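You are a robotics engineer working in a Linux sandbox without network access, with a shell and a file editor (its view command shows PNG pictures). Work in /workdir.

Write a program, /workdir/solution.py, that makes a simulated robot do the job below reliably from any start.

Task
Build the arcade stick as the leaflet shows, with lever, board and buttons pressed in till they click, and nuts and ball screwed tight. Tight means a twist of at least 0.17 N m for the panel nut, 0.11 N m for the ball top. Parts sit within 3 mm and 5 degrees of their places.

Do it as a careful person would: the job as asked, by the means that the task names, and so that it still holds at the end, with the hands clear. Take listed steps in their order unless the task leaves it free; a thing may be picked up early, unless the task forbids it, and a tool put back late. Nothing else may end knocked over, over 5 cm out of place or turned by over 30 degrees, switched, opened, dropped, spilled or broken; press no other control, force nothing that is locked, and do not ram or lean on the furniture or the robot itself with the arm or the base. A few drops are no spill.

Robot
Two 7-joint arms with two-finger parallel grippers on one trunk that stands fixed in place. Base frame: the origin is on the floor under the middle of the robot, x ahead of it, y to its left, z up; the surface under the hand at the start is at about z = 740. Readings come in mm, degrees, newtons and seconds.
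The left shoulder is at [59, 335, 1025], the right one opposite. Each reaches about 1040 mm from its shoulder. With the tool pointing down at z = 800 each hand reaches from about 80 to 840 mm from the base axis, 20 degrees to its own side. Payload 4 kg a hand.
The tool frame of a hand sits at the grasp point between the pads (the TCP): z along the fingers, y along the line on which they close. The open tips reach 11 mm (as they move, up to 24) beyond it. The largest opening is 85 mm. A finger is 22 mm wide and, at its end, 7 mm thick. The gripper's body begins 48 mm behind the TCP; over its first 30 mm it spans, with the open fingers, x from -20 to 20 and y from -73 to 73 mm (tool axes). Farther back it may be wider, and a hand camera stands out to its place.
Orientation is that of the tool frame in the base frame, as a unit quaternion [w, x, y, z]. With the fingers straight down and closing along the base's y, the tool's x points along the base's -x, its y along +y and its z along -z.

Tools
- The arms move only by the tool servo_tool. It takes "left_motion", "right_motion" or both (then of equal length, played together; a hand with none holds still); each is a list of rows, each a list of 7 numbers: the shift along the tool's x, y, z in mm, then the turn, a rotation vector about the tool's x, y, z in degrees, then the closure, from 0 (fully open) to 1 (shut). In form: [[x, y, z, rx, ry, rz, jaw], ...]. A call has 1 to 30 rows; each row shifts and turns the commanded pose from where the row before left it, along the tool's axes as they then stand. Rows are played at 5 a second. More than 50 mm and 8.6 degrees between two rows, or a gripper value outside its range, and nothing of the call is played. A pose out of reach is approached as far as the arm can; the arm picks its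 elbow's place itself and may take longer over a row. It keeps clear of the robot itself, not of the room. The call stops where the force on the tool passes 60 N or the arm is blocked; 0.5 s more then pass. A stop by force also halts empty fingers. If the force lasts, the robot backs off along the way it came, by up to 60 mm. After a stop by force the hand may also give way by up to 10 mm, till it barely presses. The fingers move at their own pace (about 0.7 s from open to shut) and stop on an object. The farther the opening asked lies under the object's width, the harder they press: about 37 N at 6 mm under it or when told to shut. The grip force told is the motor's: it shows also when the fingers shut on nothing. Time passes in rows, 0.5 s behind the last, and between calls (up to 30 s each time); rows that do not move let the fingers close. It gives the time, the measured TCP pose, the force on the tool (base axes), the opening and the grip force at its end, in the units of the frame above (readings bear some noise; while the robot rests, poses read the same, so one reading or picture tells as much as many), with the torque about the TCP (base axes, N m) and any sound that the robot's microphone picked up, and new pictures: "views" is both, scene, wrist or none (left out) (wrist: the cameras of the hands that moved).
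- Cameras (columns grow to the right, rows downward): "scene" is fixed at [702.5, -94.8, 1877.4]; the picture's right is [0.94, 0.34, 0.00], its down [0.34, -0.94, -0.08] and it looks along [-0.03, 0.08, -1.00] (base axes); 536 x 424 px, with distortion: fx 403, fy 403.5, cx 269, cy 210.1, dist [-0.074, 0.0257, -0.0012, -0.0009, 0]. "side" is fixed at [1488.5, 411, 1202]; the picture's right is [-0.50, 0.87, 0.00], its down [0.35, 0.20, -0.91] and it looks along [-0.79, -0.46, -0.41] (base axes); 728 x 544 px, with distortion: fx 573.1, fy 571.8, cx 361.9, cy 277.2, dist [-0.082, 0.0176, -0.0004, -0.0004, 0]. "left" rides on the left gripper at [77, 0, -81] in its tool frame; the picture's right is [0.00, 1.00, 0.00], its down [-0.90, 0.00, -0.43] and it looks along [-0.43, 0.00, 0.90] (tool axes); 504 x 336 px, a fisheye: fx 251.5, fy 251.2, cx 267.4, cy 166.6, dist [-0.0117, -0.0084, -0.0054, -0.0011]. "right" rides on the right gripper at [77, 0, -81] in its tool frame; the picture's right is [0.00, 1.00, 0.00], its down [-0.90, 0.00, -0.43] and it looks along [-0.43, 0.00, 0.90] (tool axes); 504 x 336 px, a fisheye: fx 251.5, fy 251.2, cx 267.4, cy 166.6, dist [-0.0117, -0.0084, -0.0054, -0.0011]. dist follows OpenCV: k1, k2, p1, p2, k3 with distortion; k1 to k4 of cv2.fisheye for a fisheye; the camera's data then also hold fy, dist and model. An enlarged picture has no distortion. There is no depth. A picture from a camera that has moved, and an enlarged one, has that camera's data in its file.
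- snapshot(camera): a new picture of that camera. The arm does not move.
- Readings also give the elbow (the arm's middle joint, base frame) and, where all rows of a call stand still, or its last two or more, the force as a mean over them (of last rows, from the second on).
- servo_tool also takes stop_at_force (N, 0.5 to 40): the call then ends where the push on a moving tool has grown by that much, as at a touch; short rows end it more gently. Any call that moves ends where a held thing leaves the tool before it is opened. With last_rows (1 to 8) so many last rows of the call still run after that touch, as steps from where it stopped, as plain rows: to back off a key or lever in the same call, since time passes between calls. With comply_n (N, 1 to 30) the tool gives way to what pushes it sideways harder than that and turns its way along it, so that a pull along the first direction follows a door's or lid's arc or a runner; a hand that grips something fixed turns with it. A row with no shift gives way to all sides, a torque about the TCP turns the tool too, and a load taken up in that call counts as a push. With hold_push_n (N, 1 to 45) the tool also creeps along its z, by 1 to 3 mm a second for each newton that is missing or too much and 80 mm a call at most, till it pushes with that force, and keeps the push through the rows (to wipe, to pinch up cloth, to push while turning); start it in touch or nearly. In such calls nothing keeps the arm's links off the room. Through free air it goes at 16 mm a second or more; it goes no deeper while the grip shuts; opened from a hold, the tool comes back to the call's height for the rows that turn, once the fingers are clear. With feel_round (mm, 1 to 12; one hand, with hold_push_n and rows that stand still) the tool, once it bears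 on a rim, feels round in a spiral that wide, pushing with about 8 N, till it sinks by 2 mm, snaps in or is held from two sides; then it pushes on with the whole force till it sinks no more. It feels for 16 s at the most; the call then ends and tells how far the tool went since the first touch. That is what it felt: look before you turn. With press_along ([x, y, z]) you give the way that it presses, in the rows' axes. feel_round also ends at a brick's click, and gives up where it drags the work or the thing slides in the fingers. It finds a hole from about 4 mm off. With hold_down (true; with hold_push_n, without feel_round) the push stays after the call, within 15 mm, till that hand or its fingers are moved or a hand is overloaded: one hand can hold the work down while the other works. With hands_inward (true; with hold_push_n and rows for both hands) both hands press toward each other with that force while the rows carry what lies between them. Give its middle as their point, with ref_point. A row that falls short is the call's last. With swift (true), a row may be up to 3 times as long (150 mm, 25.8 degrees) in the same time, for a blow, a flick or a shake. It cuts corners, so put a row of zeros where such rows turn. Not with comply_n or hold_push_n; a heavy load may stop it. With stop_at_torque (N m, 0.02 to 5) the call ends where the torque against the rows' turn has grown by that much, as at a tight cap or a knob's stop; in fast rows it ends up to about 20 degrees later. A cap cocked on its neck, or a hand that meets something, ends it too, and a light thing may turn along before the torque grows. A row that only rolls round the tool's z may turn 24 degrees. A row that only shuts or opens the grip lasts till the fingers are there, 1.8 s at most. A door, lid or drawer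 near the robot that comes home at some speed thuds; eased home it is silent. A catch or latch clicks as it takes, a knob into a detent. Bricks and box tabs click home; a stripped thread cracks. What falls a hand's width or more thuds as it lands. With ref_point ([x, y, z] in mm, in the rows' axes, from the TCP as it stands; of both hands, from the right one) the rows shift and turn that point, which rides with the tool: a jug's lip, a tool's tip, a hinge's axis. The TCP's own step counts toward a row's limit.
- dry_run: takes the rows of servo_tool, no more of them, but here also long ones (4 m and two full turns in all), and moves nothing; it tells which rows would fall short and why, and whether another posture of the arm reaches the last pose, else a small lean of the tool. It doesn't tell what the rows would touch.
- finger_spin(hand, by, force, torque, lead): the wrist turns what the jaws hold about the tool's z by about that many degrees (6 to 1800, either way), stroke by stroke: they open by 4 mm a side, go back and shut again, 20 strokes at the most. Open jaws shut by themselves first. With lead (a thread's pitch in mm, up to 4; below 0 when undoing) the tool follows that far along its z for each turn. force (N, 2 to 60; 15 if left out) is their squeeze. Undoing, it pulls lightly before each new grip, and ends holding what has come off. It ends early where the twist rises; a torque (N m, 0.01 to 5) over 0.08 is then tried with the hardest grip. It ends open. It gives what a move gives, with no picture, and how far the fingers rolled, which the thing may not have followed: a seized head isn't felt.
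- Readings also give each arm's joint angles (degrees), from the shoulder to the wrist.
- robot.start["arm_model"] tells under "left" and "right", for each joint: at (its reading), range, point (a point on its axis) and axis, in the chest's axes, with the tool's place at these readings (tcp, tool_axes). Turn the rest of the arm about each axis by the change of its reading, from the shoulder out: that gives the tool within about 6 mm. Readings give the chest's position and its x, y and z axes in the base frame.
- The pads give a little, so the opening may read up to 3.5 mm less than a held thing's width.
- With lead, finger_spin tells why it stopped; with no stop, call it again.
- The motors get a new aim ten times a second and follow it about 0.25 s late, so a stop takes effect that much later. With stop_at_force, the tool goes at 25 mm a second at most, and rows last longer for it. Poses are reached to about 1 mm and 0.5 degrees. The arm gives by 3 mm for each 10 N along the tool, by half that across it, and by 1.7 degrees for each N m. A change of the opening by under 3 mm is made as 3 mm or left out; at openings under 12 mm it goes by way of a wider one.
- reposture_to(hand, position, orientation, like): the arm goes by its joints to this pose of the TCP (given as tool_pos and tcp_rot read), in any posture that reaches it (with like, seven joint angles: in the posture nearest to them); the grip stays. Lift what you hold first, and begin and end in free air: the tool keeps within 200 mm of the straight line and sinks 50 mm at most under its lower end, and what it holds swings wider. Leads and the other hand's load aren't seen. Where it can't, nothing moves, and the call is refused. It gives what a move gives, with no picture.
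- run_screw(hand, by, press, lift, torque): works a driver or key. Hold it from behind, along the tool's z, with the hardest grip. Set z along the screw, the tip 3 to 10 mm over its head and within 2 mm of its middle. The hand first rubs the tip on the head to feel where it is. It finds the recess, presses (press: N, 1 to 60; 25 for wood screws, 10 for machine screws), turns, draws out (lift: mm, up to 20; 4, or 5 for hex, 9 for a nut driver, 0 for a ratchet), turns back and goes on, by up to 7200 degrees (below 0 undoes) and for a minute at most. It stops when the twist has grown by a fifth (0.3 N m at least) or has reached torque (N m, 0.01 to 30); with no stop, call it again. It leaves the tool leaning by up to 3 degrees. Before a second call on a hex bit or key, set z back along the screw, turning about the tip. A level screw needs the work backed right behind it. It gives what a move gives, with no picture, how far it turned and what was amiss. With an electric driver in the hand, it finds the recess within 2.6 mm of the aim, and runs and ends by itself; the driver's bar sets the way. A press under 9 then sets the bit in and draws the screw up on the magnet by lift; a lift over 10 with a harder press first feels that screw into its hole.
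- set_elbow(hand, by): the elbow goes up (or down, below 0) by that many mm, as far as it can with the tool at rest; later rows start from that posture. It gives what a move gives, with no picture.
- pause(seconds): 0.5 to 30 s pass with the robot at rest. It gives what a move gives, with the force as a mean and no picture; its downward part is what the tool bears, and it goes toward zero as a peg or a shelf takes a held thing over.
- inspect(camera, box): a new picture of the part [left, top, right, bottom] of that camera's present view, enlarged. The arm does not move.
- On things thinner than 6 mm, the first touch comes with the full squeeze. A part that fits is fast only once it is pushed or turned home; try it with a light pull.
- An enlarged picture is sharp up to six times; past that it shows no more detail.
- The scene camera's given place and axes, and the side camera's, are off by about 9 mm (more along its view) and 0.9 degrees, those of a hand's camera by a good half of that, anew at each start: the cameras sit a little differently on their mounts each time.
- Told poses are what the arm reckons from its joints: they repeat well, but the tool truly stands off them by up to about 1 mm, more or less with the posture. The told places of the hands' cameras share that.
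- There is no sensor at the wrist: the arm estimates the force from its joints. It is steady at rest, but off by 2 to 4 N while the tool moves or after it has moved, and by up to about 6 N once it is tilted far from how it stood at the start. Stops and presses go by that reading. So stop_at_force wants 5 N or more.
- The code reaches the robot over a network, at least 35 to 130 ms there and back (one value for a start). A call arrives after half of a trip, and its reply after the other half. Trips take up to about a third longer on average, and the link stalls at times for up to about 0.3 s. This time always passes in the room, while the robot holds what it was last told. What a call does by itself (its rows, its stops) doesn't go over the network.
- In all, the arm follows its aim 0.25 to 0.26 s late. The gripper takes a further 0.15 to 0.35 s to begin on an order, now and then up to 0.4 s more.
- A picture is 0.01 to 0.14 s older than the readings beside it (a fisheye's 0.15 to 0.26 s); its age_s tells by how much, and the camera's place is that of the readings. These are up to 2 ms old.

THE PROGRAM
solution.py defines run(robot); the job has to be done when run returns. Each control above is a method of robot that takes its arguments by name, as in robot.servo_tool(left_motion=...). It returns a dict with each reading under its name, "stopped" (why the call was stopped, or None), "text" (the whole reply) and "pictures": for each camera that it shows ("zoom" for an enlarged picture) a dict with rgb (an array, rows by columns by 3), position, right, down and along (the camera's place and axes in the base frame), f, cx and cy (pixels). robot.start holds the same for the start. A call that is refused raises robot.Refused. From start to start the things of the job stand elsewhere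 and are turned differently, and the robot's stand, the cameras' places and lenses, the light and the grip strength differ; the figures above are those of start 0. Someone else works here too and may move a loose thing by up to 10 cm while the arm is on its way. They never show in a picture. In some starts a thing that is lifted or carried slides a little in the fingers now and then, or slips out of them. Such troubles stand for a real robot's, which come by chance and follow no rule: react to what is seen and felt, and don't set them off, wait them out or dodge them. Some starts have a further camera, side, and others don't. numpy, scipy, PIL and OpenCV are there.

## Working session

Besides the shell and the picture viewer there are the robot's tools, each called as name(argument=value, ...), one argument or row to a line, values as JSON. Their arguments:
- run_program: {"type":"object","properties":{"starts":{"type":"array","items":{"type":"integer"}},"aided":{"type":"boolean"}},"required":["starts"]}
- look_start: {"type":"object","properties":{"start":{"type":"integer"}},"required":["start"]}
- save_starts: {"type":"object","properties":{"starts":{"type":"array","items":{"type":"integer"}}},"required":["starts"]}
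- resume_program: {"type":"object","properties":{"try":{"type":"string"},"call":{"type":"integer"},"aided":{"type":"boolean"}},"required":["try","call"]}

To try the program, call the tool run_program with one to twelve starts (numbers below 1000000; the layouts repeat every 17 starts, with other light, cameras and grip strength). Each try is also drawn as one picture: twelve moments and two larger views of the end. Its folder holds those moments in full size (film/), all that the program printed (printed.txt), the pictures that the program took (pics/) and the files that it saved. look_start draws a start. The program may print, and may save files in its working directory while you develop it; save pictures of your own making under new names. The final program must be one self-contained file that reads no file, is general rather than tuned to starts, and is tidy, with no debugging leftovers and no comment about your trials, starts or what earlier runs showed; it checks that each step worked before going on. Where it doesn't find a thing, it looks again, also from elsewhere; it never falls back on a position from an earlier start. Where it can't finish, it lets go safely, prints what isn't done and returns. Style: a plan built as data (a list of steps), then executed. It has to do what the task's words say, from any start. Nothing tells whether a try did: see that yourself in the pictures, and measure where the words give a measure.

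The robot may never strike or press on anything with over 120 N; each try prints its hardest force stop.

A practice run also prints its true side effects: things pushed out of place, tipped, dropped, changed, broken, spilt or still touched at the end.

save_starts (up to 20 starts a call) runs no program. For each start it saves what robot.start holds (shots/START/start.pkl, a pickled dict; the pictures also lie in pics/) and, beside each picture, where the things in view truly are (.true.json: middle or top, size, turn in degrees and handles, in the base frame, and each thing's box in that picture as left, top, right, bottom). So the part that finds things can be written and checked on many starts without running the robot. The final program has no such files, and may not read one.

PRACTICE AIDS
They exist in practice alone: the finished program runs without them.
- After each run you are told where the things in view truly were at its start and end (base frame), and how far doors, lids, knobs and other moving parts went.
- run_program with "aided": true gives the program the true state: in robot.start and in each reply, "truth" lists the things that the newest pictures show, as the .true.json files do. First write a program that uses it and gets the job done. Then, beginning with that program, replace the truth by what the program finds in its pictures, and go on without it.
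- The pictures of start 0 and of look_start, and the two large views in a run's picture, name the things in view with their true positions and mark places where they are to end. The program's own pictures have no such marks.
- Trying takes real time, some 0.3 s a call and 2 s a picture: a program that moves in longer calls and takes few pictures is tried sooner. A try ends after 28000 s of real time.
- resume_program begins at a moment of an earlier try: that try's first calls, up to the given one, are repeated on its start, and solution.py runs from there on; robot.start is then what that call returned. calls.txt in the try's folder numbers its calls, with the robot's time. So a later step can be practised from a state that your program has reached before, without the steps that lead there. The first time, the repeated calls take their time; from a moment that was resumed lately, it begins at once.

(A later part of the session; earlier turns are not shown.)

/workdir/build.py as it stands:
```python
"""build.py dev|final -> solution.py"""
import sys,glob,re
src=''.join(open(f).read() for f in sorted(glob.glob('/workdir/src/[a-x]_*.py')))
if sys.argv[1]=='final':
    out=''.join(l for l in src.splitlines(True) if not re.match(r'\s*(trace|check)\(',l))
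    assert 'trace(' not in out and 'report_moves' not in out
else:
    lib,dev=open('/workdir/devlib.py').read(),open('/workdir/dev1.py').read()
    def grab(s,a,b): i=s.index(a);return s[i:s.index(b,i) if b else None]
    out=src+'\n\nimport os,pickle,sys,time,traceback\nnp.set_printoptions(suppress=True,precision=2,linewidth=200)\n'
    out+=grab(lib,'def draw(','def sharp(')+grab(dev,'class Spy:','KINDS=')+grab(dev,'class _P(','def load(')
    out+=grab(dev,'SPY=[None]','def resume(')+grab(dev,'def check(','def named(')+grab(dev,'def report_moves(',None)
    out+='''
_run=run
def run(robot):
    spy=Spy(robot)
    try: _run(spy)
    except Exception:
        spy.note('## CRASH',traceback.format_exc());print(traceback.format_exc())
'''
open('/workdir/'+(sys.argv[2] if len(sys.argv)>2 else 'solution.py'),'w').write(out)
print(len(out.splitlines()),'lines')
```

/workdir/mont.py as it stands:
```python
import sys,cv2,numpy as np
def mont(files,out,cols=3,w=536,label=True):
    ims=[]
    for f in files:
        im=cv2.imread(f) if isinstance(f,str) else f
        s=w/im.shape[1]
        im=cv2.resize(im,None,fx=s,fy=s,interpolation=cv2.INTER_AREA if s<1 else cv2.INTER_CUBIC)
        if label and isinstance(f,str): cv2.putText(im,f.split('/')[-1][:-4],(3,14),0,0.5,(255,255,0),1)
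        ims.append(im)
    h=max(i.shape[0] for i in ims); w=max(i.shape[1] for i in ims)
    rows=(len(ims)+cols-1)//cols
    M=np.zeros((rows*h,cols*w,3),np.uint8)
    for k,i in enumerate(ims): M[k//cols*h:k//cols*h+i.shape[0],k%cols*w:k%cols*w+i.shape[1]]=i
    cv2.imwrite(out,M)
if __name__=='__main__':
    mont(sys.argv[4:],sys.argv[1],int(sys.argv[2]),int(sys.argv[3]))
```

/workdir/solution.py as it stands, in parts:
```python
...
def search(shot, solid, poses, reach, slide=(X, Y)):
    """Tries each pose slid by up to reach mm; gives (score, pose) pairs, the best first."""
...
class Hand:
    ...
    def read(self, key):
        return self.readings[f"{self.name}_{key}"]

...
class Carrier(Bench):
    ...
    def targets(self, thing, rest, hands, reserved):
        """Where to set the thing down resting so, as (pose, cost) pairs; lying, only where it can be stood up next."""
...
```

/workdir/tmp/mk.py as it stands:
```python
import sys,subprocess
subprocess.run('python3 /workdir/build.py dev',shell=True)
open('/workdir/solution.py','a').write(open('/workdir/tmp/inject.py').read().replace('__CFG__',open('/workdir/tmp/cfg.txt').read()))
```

```bash
cd /workdir && grep -h "left the tool" runs/06*/log.txt | cut -c1-150 | awk '{print $3,$4,$5,$(NF>12?12:NF)}' | cut -c1-90 | head -24; grep -h -B1 -A1 "left the tool" runs/062_start128/log.txt | cut -c1-330; echo; awk '/checkpoint s2/,/TROUBLE/' runs/068_start125/log.txt | grep -v inspect | tail -22 | cut -c1-175; cat runs/063_start125/printed.txt;  grep -h -A3 "TROUBLE.*not where" runs/067_start125/log.txt | head -1; grep -h "## survey" runs/067_start125/log.txt | sed -n 4p | cut -c1-150; python3 mont.py tmp/m1.png 4 380 runs/068_start125/v009.jpg runs/068_start125/v010.jpg runs/068_start125/v011.jpg runs/068_start125/v012.jpg
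```

```text
servo_tool left=5r[-0.5,-3.1,-24.2,-0.1,0.1,0.0]j0.65 -> STOP
servo_tool left=6r[2.5,0.5,-27.0,0.0,0.0,0.0]j0.65 -> STOP
servo_tool left=6r[0.9,-2.0,-27.0,0.0,0.0,0.0]j0.65 -> STOP
servo_tool left=8r[3.8,2.4,-37.0,0.0,0.0,0.0]j0.65 -> STOP
servo_tool right=9r[-17.6,-0.0,14.8,0.0,-0.0,-0.0]j1.00 stop_at_force=7 w41.6
servo_tool left=5r[-1.7,1.4,-24.4,0.0,-0.1,-0.2]j0.65 -> STOP
servo_tool left=7r[5.2,-0.1,-32.0,0.0,0.0,0.0]j0.65 -> STOP
servo_tool left=7r[3.2,3.4,-32.0,0.0,0.0,0.0]j0.65 -> STOP
servo_tool left=5r[-0.4,-1.0,-22.0,0.0,0.0,0.0]j0.65 -> STOP
servo_tool left=7r[-1.4,-3.6,-32.0,0.0,0.0,0.0]j0.65 -> STOP
servo_tool right=6r[58.7,-0.0,-38.1,0.0,0.0,0.0]j1.00 -> STOP
reposture_to position=[609.7, 181.9, w30.1
servo_tool left=6r[0.0,0.0,-70.0,0.0,0.0,0.0]j1.00 -> STOP
servo_tool left=7r[4.0,1.5,-32.0,0.0,0.0,0.0]j0.65 -> STOP
servo_tool left=3r[0.0,-0.2,55.0,0.0,0.0,0.0]j1.00 -> STOP
servo_tool left=7r[-0.6,-3.8,-32.0,0.0,0.0,0.0]j0.65 -> STOP
servo_tool right=5r[-2.4,-1.1,-23.9,-0.3,0.1,-0.1]j0.65 -> STOP
reposture_to position=[473.9, -120.0, w0.0
## pressed [-3.9 0. 28.3] [ 0.12 -0.42 -1.2 ] ['snap']
227 t487.0 servo_tool left=7r[5.2,-0.1,-32.0,0.0,0.0,0.0]j0.65 -> l [661.8,150.4,809.4] F[-1.5,-1.1,0.1] M[0.25,-0.35,-0.17] w28.4 g0.0 STOP stopped in row 7 (left hand): the held thing left the tool; the commanded pose is now the measured one ['stopped in row 7 (left hand): the held thing left the tool; the commanded pose is no
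228 t488.7 servo_tool left=6r[1.0,0.1,-70.0,0.0,0.0,0.0]j0.65 -> l [662.1,150.2,879.9] F[0.0,-0.2,0.9] M[0.14,-0.15,-0.12] w30.4 g0.2  

161 t361.9 servo_tool right=2r[-9.6,3.3,37.6,-0.2,0.0,0.5]j0.22 -> r [808.1,-113.8,805.1] F[-0.6,-0.2,2.6] M[-0.11,0.01,-0.12] w66.5 g0.0  
162 t364.2 servo_tool right=8r[0.0,0.0,30.0,-0.0,0.0,-0.0]j0.22 stop_at_force=12 -> r [820.8,-115.9,777.8] F[-0.3,-0.3,1.6] M[0.03,-0.05,-0.03] w66.5 g0.0  
163 t366.1 servo_tool right=1r[0.0,0.0,0.0,0.0,0.0,0.0]j1.00 -> r [820.7,-115.8,777.9] F[-0.4,-0.3,1.5] M[0.05,-0.01,-0.01] w52.0 g41.5  
## took lever 52.00 52
164 t368.6 servo_tool right=6r[28.5,-0.0,-63.9,0.0,0.0,0.0]j1.00 -> r [820.2,-115.6,847.2] F[0.1,0.4,-0.3] M[-0.03,-0.03,-0.11] w52.0 g41.9  
165 t371.9 reposture_to position=[564.7, 273.3, 847.9] -> r [563.9,273.6,847.1] F[0.8,0.3,0.4] M[-0.18,0.22,-0.02] w52.0 g42.3 q[46,61,-5,48,-2,48,13] dq1.9  
166 t372.7 servo_tool right=1r[0.0,0.0,0.0,0.0,0.0,0.0]j1.00 -> r [564.7,273.3,847.1] F[0.6,0.3,0.6] M[-0.23,0.13,0.0] w52.0 g41.7  
## load lever 0.38 3.27 [-0.58 0.51 3.21] [ 0.02 -8.44 -0.05] v010
168 t374.2 servo_tool right=3r[-22.3,0.2,50.3,0.0,0.0,0.0]j1.00 -> r [566.4,275.1,804.7] F[-0.5,-0.7,11.9] M[-0.22,0.43,-0.05] w52.0 g41.5  
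169 t375.6 servo_tool right=9r[-9.3,0.1,21.0,0.0,0.0,0.0]j1.00 stop_at_force=7 -> r [567.2,276.5,803.7] F[-0.1,-0.1,1.4] M[-0.18,-0.05,-0.04] w52.0 g41.5 STOP stopped in row 4
170 t376.8 servo_tool right=1r[0.0,0.0,0.0,0.0,0.0,0.0]j0.22 -> r [567.2,276.5,803.8] F[0.2,0.0,1.5] M[-0.13,-0.04,-0.03] w66.5 g0.1  
171 t378.3 servo_tool right=4r[0.0,-0.0,-35.0,0.0,0.0,0.0]j0.22 -> r [560.5,263.4,835.0] F[1.3,1.6,1.4] M[-0.36,0.22,-0.06] w66.5 g0.1  
172 t379.5 servo_tool right=3r[18.7,-0.4,-40.9,0.0,0.0,0.0]j0.22 -> r [560.4,263.7,880.1] F[1.0,2.0,1.6] M[-0.41,0.1,-0.11] w66.5 g0.0  
## stage lever left 52 [-0.23 -0.41 -0.88] [-0.44 -0.76 -0.47] [280. 285. 740.]
173 t380.8 reposture_to position=[567.2, 270.0, 947.7] -> r [567.7,269.7,947.5] F[0.5,0.9,1.1] M[-0.17,-0.07,-0.15] w66.5 g0.0 q[46,52,-6,51,-1,49,13] dq0.3  
174 t383.8 reposture_to position=[654.0, -352.0, 1046.1] -> r [653.5,-352.5,1046.7] F[-1.2,0.7,1.1] M[-0.07,-0.17,-0.06] w66.5 g0.1 q[-5,29,-3,69,-1,67,7] dq0.4  
175 t387.0 reposture_to position=[270.0, -630.0, 1110.0] -> r [269.9,-629.9,1110.0] F[-0.4,1.2,1.5] M[-0.23,-0.03,0.08] w66.5 g0.2 q[-54,7,1,87,0,86,1] dq2.1  
176 t390.3 reposture_to position=[587.5, 313.0, 842.4] -> l [587.5,312.3,841.7] F[0.2,-1.4,1.7] M[0.21,0.02,-0.08] w85.2 g0.0 q[-15,54,-11,67,-13,77,-47] dq0.4  
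177 t391.1 servo_tool left=1r[0.0,0.0,0.0,0.0,0.0,0.0]j0.00 -> l [587.4,312.8,842.2] F[0.4,-1.0,1.6] M[0.15,0.03,-0.06] w85.2 g0.0  
178 t391.9 servo_tool left=1r[0.0,0.0,0.0,0.0,0.0,0.0]j0.00 -> l [587.4,312.9,842.1] F[0.5,-1.0,1.7] M[0.16,0.03,-0.07] w85.2 g0.0  
## lost lever 0.35 v011
## TROUBLE fit the lever the lever is not where it was 
All steps are done.
## TROUBLE fit the lever the lever is not where it was 
## survey []  case>97@[559, 55, 773]u lever>700@[344, 361, 784]u sleeve>196@[325, 120, 760]u small button>210@[265, 150, 753]l blue button>382@[265, -
```

View /workdir/tmp/m1.png

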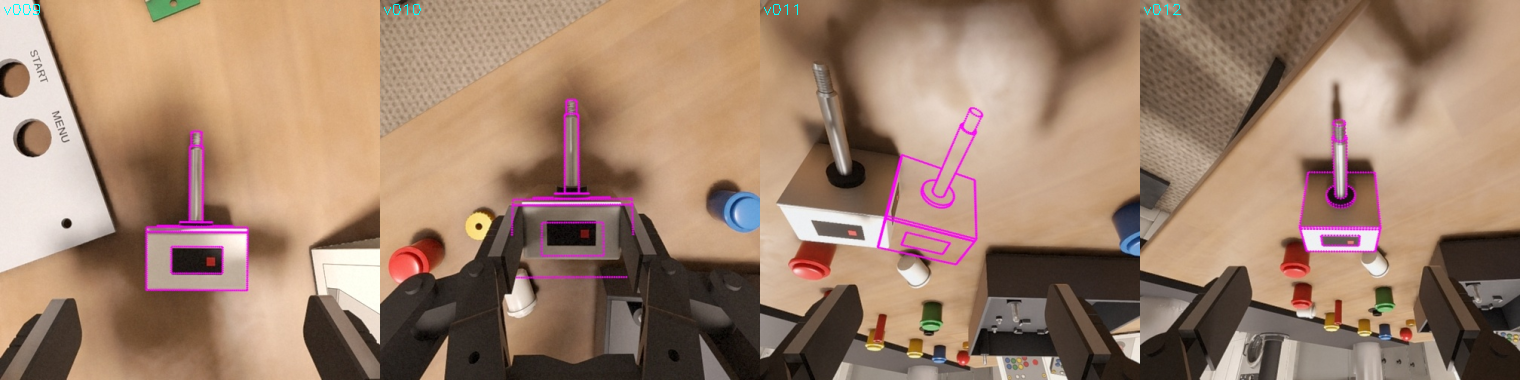

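```bash
cd /workdir && OMP_NUM_THREADS=1 OPENBLAS_NUM_THREADS=1 timeout 500 python3 dry.py "range(17)" | cut -c1-24 | tr '\n' ';'
cat > tmp/cfg.txt <<'E'
{126:([0,1,2,3],{'lever':[('case',(-55,25)),('case',(-58,18)),('case',(-50,20))]}),
121:([0,1,2,3],{'lever':[('case',(-60,0)),('case',(-30,35))]})}
E
python3 tmp/mk.py
```

```text
0 ok cpu16 calls503 nut ;1 ok cpu21 calls509 blue;2 ok cpu13 calls480 slid;3 ok cpu18 calls517 ball;4 ok cpu15 calls524 dust;5 ok cpu16 calls504 smal;6 ok cpu14 calls464 smal;7 ok cpu14 calls469 slid;8 ok cpu17 calls479 slid;9 ok cpu22 calls519 red ;10 ok cpu15 calls456 sle;11 ok cpu13 calls470 sma;12 ok cpu16 calls480 sma;13 ok cpu19 calls506 nut;14 ok cpu17 calls496 gre;15 ok cpu17 calls494 red;16 ok cpu25 calls519 sma;2374 lines
```

run_program(
  starts=[121,126],
)

```text
start 121: the program ran to its end; ended at 617 s after 314 calls; force stops 0; side effects: none; picture: runs/069_start121/film.png
truly, at the start (base frame, mm): arcade stick case middle [706.0, 298.0, 773.0], turned 80.0 degrees; top panel middle [989.0, 201.0, 754.0], turned 177.0 degrees; shaft sleeve middle [369.0, 361.0, 760.0], turned -26.0 degrees; dust cover middle [737.0, 97.0, 746.0], turned -87.0 degrees; lever unit middle [919.0, -91.0, 766.0], turned 108.0 degrees; encoder board middle [967.0, 6.0, 746.0], turned 20.0 degrees; arcade button middle [379.0, 78.0, 757.0], turned 134.0 degrees; arcade button middle [410.0, 220.0, 757.0], turned 27.0 degrees; arcade button middle [336.0, 143.0, 757.0], turned 44.0 degrees; arcade button middle [504.0, 29.0, 757.0], turned 40.0 degrees; arcade button middle [282.0, -67.0, 757.0], turned -148.0 degrees; arcade button middle [308.0, 364.0, 757.0], turned 145.0 degrees; arcade button middle [609.0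, 111.0, 757.0], turned -49.0 degrees; arcade button middle [562.0, 225.0, 757.0], turned -93.0 degrees; small button middle [270.0, 92.0, 753.0], turned 66.0 degrees; small button middle [469.0, 289.0, 753.0], turned 168.0 degrees
truly, at the end (base frame, mm): arcade stick case middle [636.0, 357.0, 773.0], turned 113.0 degrees; top panel middle [989.0, 201.0, 754.0], turned 177.0 degrees; shaft sleeve middle [369.0, 361.0, 760.0], turned -26.0 degrees; dust cover middle [737.0, 97.0, 746.0], turned -87.0 degrees; lever unit middle [690.0, 291.0, 792.0], turned -157.0 degrees; encoder board middle [625.0, 276.0, 760.0], turned 113.0 degrees; arcade button middle [379.0, 78.0, 757.0], turned 134.0 degrees; arcade button middle [410.0, 220.0, 757.0], turned 27.0 degrees; arcade button middle [336.0, 143.0, 757.0], turned 44.0 degrees; arcade button middle [504.0, 29.0, 757.0], turned 40.0 degrees; arcade button middle [282.0, -67.0, 757.0], turned -148.0 degrees; arcade button middle [308.0, 364.0, 757.0], turned 145.0 degrees; arcade button middle [609.0, 111.0, 757.0], turned -49.0 degrees; arcade button middle [562.0, 225.0, 757.0], turned -93.0 degrees; small button middle [270.0, 92.0, 753.0], turned 66.0 degrees; small button middle [469.0, 289.0, 753.0], turned 168.0 degrees
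done find the parts
done set the case out
fit the lever: the lever has shifted in the fingers
fit the lever: the lever has slipped out of the fingers
done fit the lever
done fit the board

start 126: the program ran to its end; ended at 758 s after 382 calls; force stops 0; side effects: none; picture: runs/069_start126/film.png
truly, at the start (base frame, mm): arcade stick case middle [686.0, 71.0, 773.0], turned 0.0 degrees; top panel middle [974.0, 102.0, 754.0], turned 177.0 degrees; shaft sleeve middle [708.0, -50.0, 760.0], turned -48.0 degrees; dust cover middle [295.0, -122.0, 746.0], turned 97.0 degrees; lever unit middle [995.0, -142.0, 766.0], turned -3.0 degrees; encoder board middle [824.0, -82.0, 746.0], turned -150.0 degrees; arcade button middle [409.0, 183.0, 757.0], turned -93.0 degrees; arcade button middle [507.0, -15.0, 757.0], turned 98.0 degrees; arcade button middle [331.0, 223.0, 757.0], turned -18.0 degrees; arcade button middle [614.0, -98.0, 757.0], turned -104.0 degrees; arcade button middle [306.0, 17.0, 757.0], turned 72.0 degrees; arcade button middle [391.0, -153.0, 757.0], turned -94.0 degrees; arcade button middle [410.0, -57.0, 757.0], turned 94.0 degrees; arcade button middle [474.0, 139.0, 757.0], turned 0.0 degrees; small button middle [372.0, 59.0, 753.0], turned -108.0 degrees; small button middle [506.0, -70.0, 753.0], turned 92.0 degrees
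truly, at the end (base frame, mm): arcade stick case middle [626.0, 181.0, 773.0], turned 70.0 degrees; top panel middle [974.0, 102.0, 754.0], turned 177.0 degrees; shaft sleeve middle [708.0, -50.0, 760.0], turned -48.0 degrees; dust cover middle [295.0, -122.0, 746.0], turned 97.0 degrees; lever unit middle [620.0, 95.0, 792.0], turned 160.0 degrees; encoder board middle [562.0, 130.0, 760.0], turned -110.0 degrees; arcade button middle [409.0, 183.0, 757.0], turned -93.0 degrees; arcade button middle [507.0, -15.0, 757.0], turned 98.0 degrees; arcade button middle [331.0, 223.0, 757.0], turned -18.0 degrees; arcade button middle [614.0, -98.0, 757.0], turned -104.0 degrees; arcade button middle [306.0, 17.0, 757.0], turned 72.0 degrees; arcade button middle [391.0, -153.0, 757.0], turned -94.0 degrees; arcade button middle [410.0, -57.0, 757.0], turned 94.0 degrees; arcade button middle [474.0, 139.0, 757.0], turned 0.0 degrees; small button middle [372.0, 59.0, 753.0], turned -108.0 degrees; small button middle [506.0, -70.0, 753.0], turned 92.0 degrees
done find the parts
done set the case out
fit the lever: the lever has slipped out of the fingers
fit the lever: the lever has slipped out of the fingers
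fit the lever: the lever has shifted in the fingers
done fit the lever
done fit the board
```

```bash
cd /workdir && python3 build.py final && cp solution.py tmp/solution_final_b.py && rm -rf tmp/src_final_b && cp -r src tmp/src_final_b; awk 'length>130{print FILENAME": "FNR": "length}' solution.py; python3 - <<'E'
import ast,re,collections
s=open('/workdir/solution.py').read();t=ast.parse(s)
names=[n.name for n in ast.walk(t) if isinstance(n,(ast.FunctionDef,ast.ClassDef))]+[x.id for n in t.body if isinstance(n,ast.Assign) for x in ast.walk(n.targets[0]) if isinstance(x,ast.Name)]
print('unused',[n for n in names if len(re.findall(r'\b'+n+r'\b',s))<2])
print([l for l in s.split('\n') if re.search(r'open\(|pickle|imwrite|getcwd|truth|DROP|traceback',l)])
g={};exec(s,g)
import builtins,symtable
def walk(tb):
    for sy in tb.get_symbols():
        if sy.is_global() and sy.is_referenced() and sy.get_name() not in g and not hasattr(builtins,sy.get_name()): print('undefined',sy.get_name())
    for c in tb.get_children(): walk(c)
walk(symtable.symtable(s,'s','exec'))
E
head -24 solution.py; cat tmp/meas.py
```

```text
2262 lines
unused []
[]
undefined column
undefined hole
undefined i
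undefined j
undefined size
undefined at
undefined x
undefined y
undefined r
undefined top
undefined holes
undefined pair
undefined s
undefined side
undefined lean
undefined across
undefined stud
undefined colour
undefined home
undefined fit
undefined action
undefined figures
"""Builds the arcade stick with two arms.

The parts are found by matching simple solids to the edges in the cameras' pictures. The plan, at the end of this
file, lists the leaflet's steps; each is checked by sound, twist or sight, and is tried again after trouble.
"""
import collections
import functools
import itertools
import math
import re

import cv2
import numpy as np
from scipy.optimize import least_squares
from scipy.spatial.transform import Rotation

# ---------------------------------------------------------------- geometry

X, Y, Z = np.eye(3)


def unit(v):
    v = np.asarray(v, float)
    return v / (np.sqrt((v * v).sum(-1, keepdims=True)) + 1e-12)
import numpy as np,sys
H=[(-20,-57),(-20,-17),(19,-44),(19,-4),(58,-44),(58,-4),(97,-51),(97,-11)]
W=[[(0,0)]]+[[(-82,-24)]]*3+[[(-70,42)]]+[H]*8+[[(19,56),(58,56)]]*2
for l in sys.stdin:
    v=[float(x) for x in l.split()];a=np.radians(v[3]);R=np.array([[np.cos(a),-np.sin(a)],[np.sin(a),np.cos(a)]])
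    P=(np.reshape(v[4:],(-1,2))-v[1:3])@R
    print(int(v[0]),len(P),'worst mm',round(max(np.linalg.norm(np.array(w)-p,axis=1).min() for w,p in zip(W,P)),1))
```

run_program(
  starts=[138,139,140,141,142,143],
)

```text
start 138: the program ran to its end; ended at 2384 s after 1043 calls; force stops 0; side effects: none; picture: runs/070_start138/film.png
truly, at the start (base frame, mm): arcade stick case middle [706.0, 298.0, 773.0], turned 80.0 degrees; top panel middle [989.0, 201.0, 754.0], turned 177.0 degrees; shaft sleeve middle [369.0, 361.0, 760.0], turned -26.0 degrees; dust cover middle [737.0, 97.0, 746.0], turned -87.0 degrees; lever unit middle [919.0, -91.0, 766.0], turned 108.0 degrees; encoder board middle [967.0, 6.0, 746.0], turned 20.0 degrees; arcade button middle [379.0, 78.0, 757.0], turned 134.0 degrees; arcade button middle [410.0, 220.0, 757.0], turned 27.0 degrees; arcade button middle [336.0, 143.0, 757.0], turned 44.0 degrees; arcade button middle [504.0, 29.0, 757.0], turned 40.0 degrees; arcade button middle [282.0, -67.0, 757.0], turned -148.0 degrees; arcade button middle [308.0, 364.0, 757.0], turned 145.0 degrees; arcade button middle [609.0, 111.0, 757.0], turned -49.0 degrees; arcade button middle [562.0, 225.0, 757.0], turned -93.0 degrees; small button middle [270.0, 92.0, 753.0], turned 66.0 degrees; small button middle [469.0, 289.0, 753.0], turned 168.0 degrees
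truly, at the end (base frame, mm): arcade stick case middle [643.0, 352.0, 773.0], turned 110.0 degrees; top panel middle [642.0, 353.0, 792.0], turned 110.0 degrees; shaft sleeve middle [694.0, 283.0, 805.0], turned -85.0 degrees; dust cover middle [695.0, 284.0, 800.0], turned -39.0 degrees; lever unit middle [693.0, 283.0, 792.0], turned 110.0 degrees; encoder board middle [627.0, 272.0, 760.0], turned -70.0 degrees; arcade button middle [665.0, 340.0, 785.0], turned -150.0 degrees; arcade button middle [703.0, 354.0, 785.0], turned 108.0 degrees; arcade button middle [640.0, 372.0, 785.0], turned 33.0 degrees; arcade button middle [677.0, 386.0, 785.0], turned 156.0 degrees; arcade button middle [626.0, 409.0, 785.0], turned -98.0 degrees; arcade button middle [664.0, 423.0, 785.0], turned -132.0 degrees; arcade button middle [619.0, 448.0, 785.0], turned -60.0 degrees; arcade button middle [657.0, 462.0, 785.0], turned -42.0 degrees; small button middle [570.0, 388.0, 785.0], turned -96.0 degrees; small button middle [583.0, 351.0, 785.0], turned -88.0 degrees
All steps are done.

start 139: the program ran to its end; ended at 2239 s after 986 calls; force stops 0; side effects: none; picture: runs/070_start139/film.png
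truly, at the start (base frame, mm): arcade stick case middle [628.0, -26.0, 773.0], turned 101.0 degrees; top panel middle [964.0, 34.0, 754.0], turned 160.0 degrees; shaft sleeve middle [326.0, -187.0, 760.0], turned -37.0 degrees; dust cover middle [434.0, -155.0, 746.0], turned 144.0 degrees; lever unit middle [901.0, -247.0, 766.0], turned -49.0 degrees; encoder board middle [1009.0, -222.0, 746.0], turned 85.0 degrees; arcade button middle [480.0, -11.0, 757.0], turned -158.0 degrees; arcade button middle [477.0, 100.0, 757.0], turned -65.0 degrees; arcade button middle [428.0, 236.0, 757.0], turned -10.0 degrees; arcade button middle [402.0, 161.0, 757.0], turned 96.0 degrees; arcade button middle [339.0, 204.0, 757.0], turned 138.0 degrees; arcade button middle [466.0, -90.0, 757.0], turned -65.0 degrees; arcade button middle [318.0, -44.0, 757.0], turned 33.0 degrees; arcade button middle [375.0, 76.0, 757.0], turned -25.0 degrees; small button middle [820.0, -134.0, 753.0], turned -127.0 degrees; small button middle [313.0, -295.0, 753.0], turned 171.0 degrees
truly, at the end (base frame, mm): arcade stick case middle [604.0, 167.0, 773.0], turned 96.0 degrees; top panel middle [604.0, 166.0, 792.0], turned 96.0 degrees; shaft sleeve middle [636.0, 87.0, 804.0], turned 34.0 degrees; dust cover middle [637.0, 87.0, 800.0], turned 179.0 degrees; lever unit middle [636.0, 88.0, 792.0], turned 96.0 degrees; encoder board middle [569.0, 92.0, 760.0], turned 96.0 degrees; arcade button middle [623.0, 148.0, 785.0], turned 175.0 degrees; arcade button middle [663.0, 152.0, 785.0], turned -30.0 degrees; arcade button middle [646.0, 190.0, 785.0], turned 26.0 degrees; arcade button middle [606.0, 185.0, 785.0], turned 129.0 degrees; arcade button middle [642.0, 229.0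, 785.0], turned -157.0 degrees; arcade button middle [602.0, 224.0, 785.0], turned -60.0 degrees; arcade button middle [605.0, 264.0, 785.0], turned 69.0 degrees; arcade button middle [644.0, 268.0, 785.0], turned 39.0 degrees; small button middle [546.0, 179.0, 785.0], turned -39.0 degrees; small button middle [542.0, 218.0, 785.0], turned 87.0 degrees
All steps are done.

start 140: the program ran to its end; ended at 2343 s after 1007 calls; force stops 0; side effects: none; picture: runs/070_start140/film.png
truly, at the start (base frame, mm): arcade stick case middle [708.0, 150.0, 773.0], turned -87.0 degrees; top panel middle [982.0, 182.0, 754.0], turned -173.0 degrees; shaft sleeve middle [356.0, -8.0, 760.0], turned 52.0 degrees; dust cover middle [646.0, 327.0, 746.0], turned -157.0 degrees; lever unit middle [946.0, -170.0, 766.0], turned -63.0 degrees; encoder board middle [963.0, 9.0, 746.0], turned 147.0 degrees; arcade button middle [727.0, -49.0, 757.0], turned 121.0 degrees; arcade button middle [527.0, 160.0, 757.0], turned -56.0 degrees; arcade button middle [258.0, 168.0, 757.0], turned 72.0 degrees; arcade button middle [418.0, 199.0, 757.0], turned -74.0 degrees; arcade button middle [419.0, 370.0, 757.0], turned -138.0 degrees; arcade button middle [331.0, 282.0, 757.0], turned -69.0 degrees; arcade button middle [338.0, 45.0, 757.0], turned -125.0 degrees; arcade button middle [453.0, 259.0, 757.0], turned -151.0 degrees; small button middle [398.0, 57.0, 753.0], turned 11.0 degrees; small button middle [393.0, 137.0, 753.0], turned 105.0 degrees
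truly, at the end (base frame, mm): arcade stick case middle [649.0, 312.0, 773.0], turned -93.0 degrees; top panel middle [649.0, 311.0, 792.0], turned -93.0 degrees; shaft sleeve middle [629.0, 395.0, 805.0], turned 141.0 degrees; dust cover middle [629.0, 396.0, 800.0], turned -128.0 degrees; lever unit middle [629.0, 395.0, 792.0], turned 87.0 degrees; encoder board middle [694.0, 380.0, 760.0], turned 87.0 degrees; arcade button middle [633.0, 332.0, 785.0], turned -63.0 degrees; arcade button middle [593.0, 334.0, 785.0], turned -28.0 degrees; arcade button middle [644.0, 293.0, 785.0], turned 70.0 degrees; arcade button middle [604.0, 294.0, 785.0], turned -105.0 degrees; arcade button middle [602.0, 255.0, 785.0], turned 162.0 degrees; arcade button middle [642.0, 254.0, 785.0], turned -70.0 degrees; arcade button middle [633.0, 215.0, 785.0], turned -129.0 degrees; arcade button middle [593.0, 217.0, 785.0], turned -95.0 degrees; small button middle [702.0, 251.0, 785.0], turned -116.0 degrees; small button middle [704.0, 290.0, 785.0], turned -152.0 degrees
fit the nut: the fingers missed the nut
All steps are done.

start 141: the program ran to its end; ended at 2281 s after 1032 calls; force stops 0; side effects: none; picture: runs/070_start141/film.png
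truly, at the start (base frame, mm): arcade stick case middle [670.0, -5.0, 773.0], turned 180.0 degrees; top panel middle [977.0, 36.0, 754.0], turned -179.0 degrees; shaft sleeve middle [280.0, -192.0, 760.0], turned -78.0 degrees; dust cover middle [365.0, -109.0, 746.0], turned 126.0 degrees; lever unit middle [975.0, -155.0, 766.0], turned -25.0 degrees; encoder board middle [849.0, -128.0, 746.0], turned -126.0 degrees; arcade button middle [393.0, -200.0, 757.0], turned -39.0 degrees; arcade button middle [444.0, 62.0, 757.0], turned -163.0 degrees; arcade button middle [355.0, 177.0, 757.0], turned 85.0 degrees; arcade button middle [648.0, 159.0, 757.0], turned 100.0 degrees; arcade button middle [360.0, 62.0, 757.0], turned -140.0 degrees; arcade button middle [449.0, -100.0, 757.0], turned 117.0 degrees; arcade button middle [645.0, -153.0, 757.0], turned -12.0 degrees; arcade button middle [336.0, -34.0, 757.0], turned -112.0 degrees; small button middle [502.0, 158.0, 753.0], turned -171.0 degrees; small button middle [481.0, -39.0, 753.0], turned 48.0 degrees
truly, at the end (base frame, mm): arcade stick case middle [600.0, 205.0, 773.0], turned -167.0 degrees; top panel middle [599.0, 205.0, 792.0], turned -167.0 degrees; shaft sleeve middle [674.0, 248.0, 805.0], turned -27.0 degrees; dust cover middle [675.0, 248.0, 800.0], turned -161.0 degrees; lever unit middle [674.0, 247.0, 792.0], turned -77.0 degrees; encoder board middle [677.0, 180.0, 760.0], turned 13.0 degrees; arcade button middle [614.0, 226.0, 785.0], turned 31.0 degrees; arcade button middle [605.0, 265.0, 785.0], turned -118.0 degrees; arcade button middle [570.0, 244.0, 785.0], turned 72.0 degrees; arcade button middle [580.0, 205.0, 785.0], turned 145.0 degrees; arcade button middle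 [532.0, 235.0, 785.0], turned -158.0 degrees; arcade button middle [542.0, 196.0, 785.0], turned 132.0 degrees; arcade button middle [502.0, 193.0, 785.0], turned 5.0 degrees; arcade button middle [493.0, 232.0, 785.0], turned -67.0 degrees; small button middle [593.0, 146.0, 785.0], turned -23.0 degrees; small button middle [556.0, 137.0, 785.0], turned -32.0 degrees
fit the lever: the lever is not where it was
fit the nut: the nut has slipped out of the fingers
fit the small button: the small button has slipped out of the fingers
fit the small button: the small button has slipped out of the fingers
All steps are done.

start 142: the program ran to its end; ended at 2430 s after 1099 calls; force stops 0; side effects: none; picture: runs/070_start142/film.png
truly, at the start (base frame, mm): arcade stick case middle [634.0, -5.0, 773.0], turned -3.0 degrees; top panel middle [962.0, 34.0, 754.0], turned -172.0 degrees; shaft sleeve middle [441.0, -7.0, 760.0], turned -4.0 degrees; dust cover middle [344.0, 22.0, 746.0], turned -8.0 degrees; lever unit middle [850.0, -121.0, 766.0], turned 168.0 degrees; encoder board middle [1010.0, -129.0, 746.0], turned -170.0 degrees; arcade button middle [424.0, 301.0, 757.0], turned -150.0 degrees; arcade button middle [333.0, 215.0, 757.0], turned 8.0 degrees; arcade button middle [249.0, 60.0, 757.0], turned 139.0 degrees; arcade button middle [269.0, -32.0, 757.0], turned -45.0 degrees; arcade button middle [418.0, -79.0, 757.0], turned -79.0 degrees; arcade button middle [423.0, 116.0, 757.0], turned 76.0 degrees; arcade button middle [685.0, 200.0, 757.0], turned 148.0 degrees; arcade button middle [516.0, 167.0, 757.0], turned -61.0 degrees; small button middle [453.0, 52.0, 753.0], turned 154.0 degrees; small button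 middle [484.0, 230.0, 753.0], turned 79.0 degrees
truly, at the end (base frame, mm): arcade stick case middle [575.0, 10.0, 773.0], turned -80.0 degrees; top panel middle [575.0, 10.0, 792.0], turned -81.0 degrees; shaft sleeve middle [538.0, 87.0, 805.0], turned 3.0 degrees; dust cover middle [538.0, 86.0, 800.0], turned -58.0 degrees; lever unit middle [537.0, 87.0, 792.0], turned 100.0 degrees; encoder board middle [605.0, 86.0, 760.0], turned -80.0 degrees; arcade button middle [555.0, 27.0, 785.0], turned 161.0 degrees; arcade button middle [515.0, 21.0, 785.0], turned -41.0 degrees; arcade button middle [574.0, -9.0, 785.0], turned -122.0 degrees; arcade button middle [535.0, -15.0, 785.0], turned -67.0 degrees; arcade button middle [541.0, -54.0, 785.0], turned -73.0 degrees; arcade button middle [580.0, -47.0, 785.0], turned 55.0 degrees; arcade button middle [540.0, -94.0, 785.0], turned 73.0 degrees; arcade button middle [580.0, -87.0, 785.0], turned 37.0 degrees; small button middle [633.0, 1.0, 785.0], turned 55.0 degrees; small button middle [640.0, -38.0, 785.0], turned -92.0 degrees
set the case out: the small button is not where it was
All steps are done.

start 143: the program ran to its end; ended at 2169 s after 949 calls; force stops 0; side effects: none; picture: runs/070_start143/film.png
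truly, at the start (base frame, mm): arcade stick case middle [686.0, 71.0, 773.0], turned 0.0 degrees; top panel middle [974.0, 102.0, 754.0], turned 177.0 degrees; shaft sleeve middle [708.0, -50.0, 760.0], turned -48.0 degrees; dust cover middle [295.0, -122.0, 746.0], turned 97.0 degrees; lever unit middle [995.0, -142.0, 766.0], turned -3.0 degrees; encoder board middle [824.0, -82.0, 746.0], turned -150.0 degrees; arcade button middle [409.0, 183.0, 757.0], turned -93.0 degrees; arcade button middle [507.0, -15.0, 757.0], turned 98.0 degrees; arcade button middle [331.0, 223.0, 757.0], turned -18.0 degrees; arcade button middle [614.0, -98.0, 757.0], turned -104.0 degrees; arcade button middle [306.0, 17.0, 757.0], turned 72.0 degrees; arcade button middle [391.0, -153.0, 757.0], turned -94.0 degrees; arcade button middle [410.0, -57.0, 757.0], turned 94.0 degrees; arcade button middle [474.0, 139.0, 757.0], turned 0.0 degrees; small button middle [372.0, 59.0, 753.0], turned -108.0 degrees; small button middle [506.0, -70.0, 753.0], turned 92.0 degrees
truly, at the end (base frame, mm): arcade stick case middle [621.0, 176.0, 773.0], turned 68.0 degrees; top panel middle [621.0, 177.0, 792.0], turned 68.0 degrees; shaft sleeve middle [612.0, 91.0, 805.0], turned 47.0 degrees; dust cover middle [611.0, 91.0, 800.0], turned 165.0 degrees; lever unit middle [612.0, 91.0, 792.0], turned 68.0 degrees; encoder board middle [555.0, 127.0, 760.0], turned -112.0 degrees; arcade button middle [666.0, 137.0, 785.0], turned -54.0 degrees; arcade button middle [629.0, 152.0, 785.0], turned 134.0 degrees; arcade button middle [632.0, 193.0, 785.0], turned -40.0 degrees; arcade button middle [669.0, 178.0, 785.0], turned -34.0 degrees; arcade button middle [684.0, 214.0, 785.0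], turned 78.0 degrees; arcade button middle [647.0, 229.0, 785.0], turned -58.0 degrees; arcade button middle [668.0, 262.0, 785.0], turned 108.0 degrees; arcade button middle [705.0, 247.0, 785.0], turned 38.0 degrees; small button middle [576.0, 216.0, 785.0], turned -80.0 degrees; small button middle [591.0, 252.0, 785.0], turned 111.0 degrees
set the case out: the fingers missed the nut
All steps are done.
```

```bash
cd /workdir && cmp solution.py tmp/solution_final_b.py && echo same && ls -d runs/07*
```

```text
same
runs/070_start138
runs/070_start139
runs/070_start140
runs/070_start141
runs/070_start142
runs/070_start143
```

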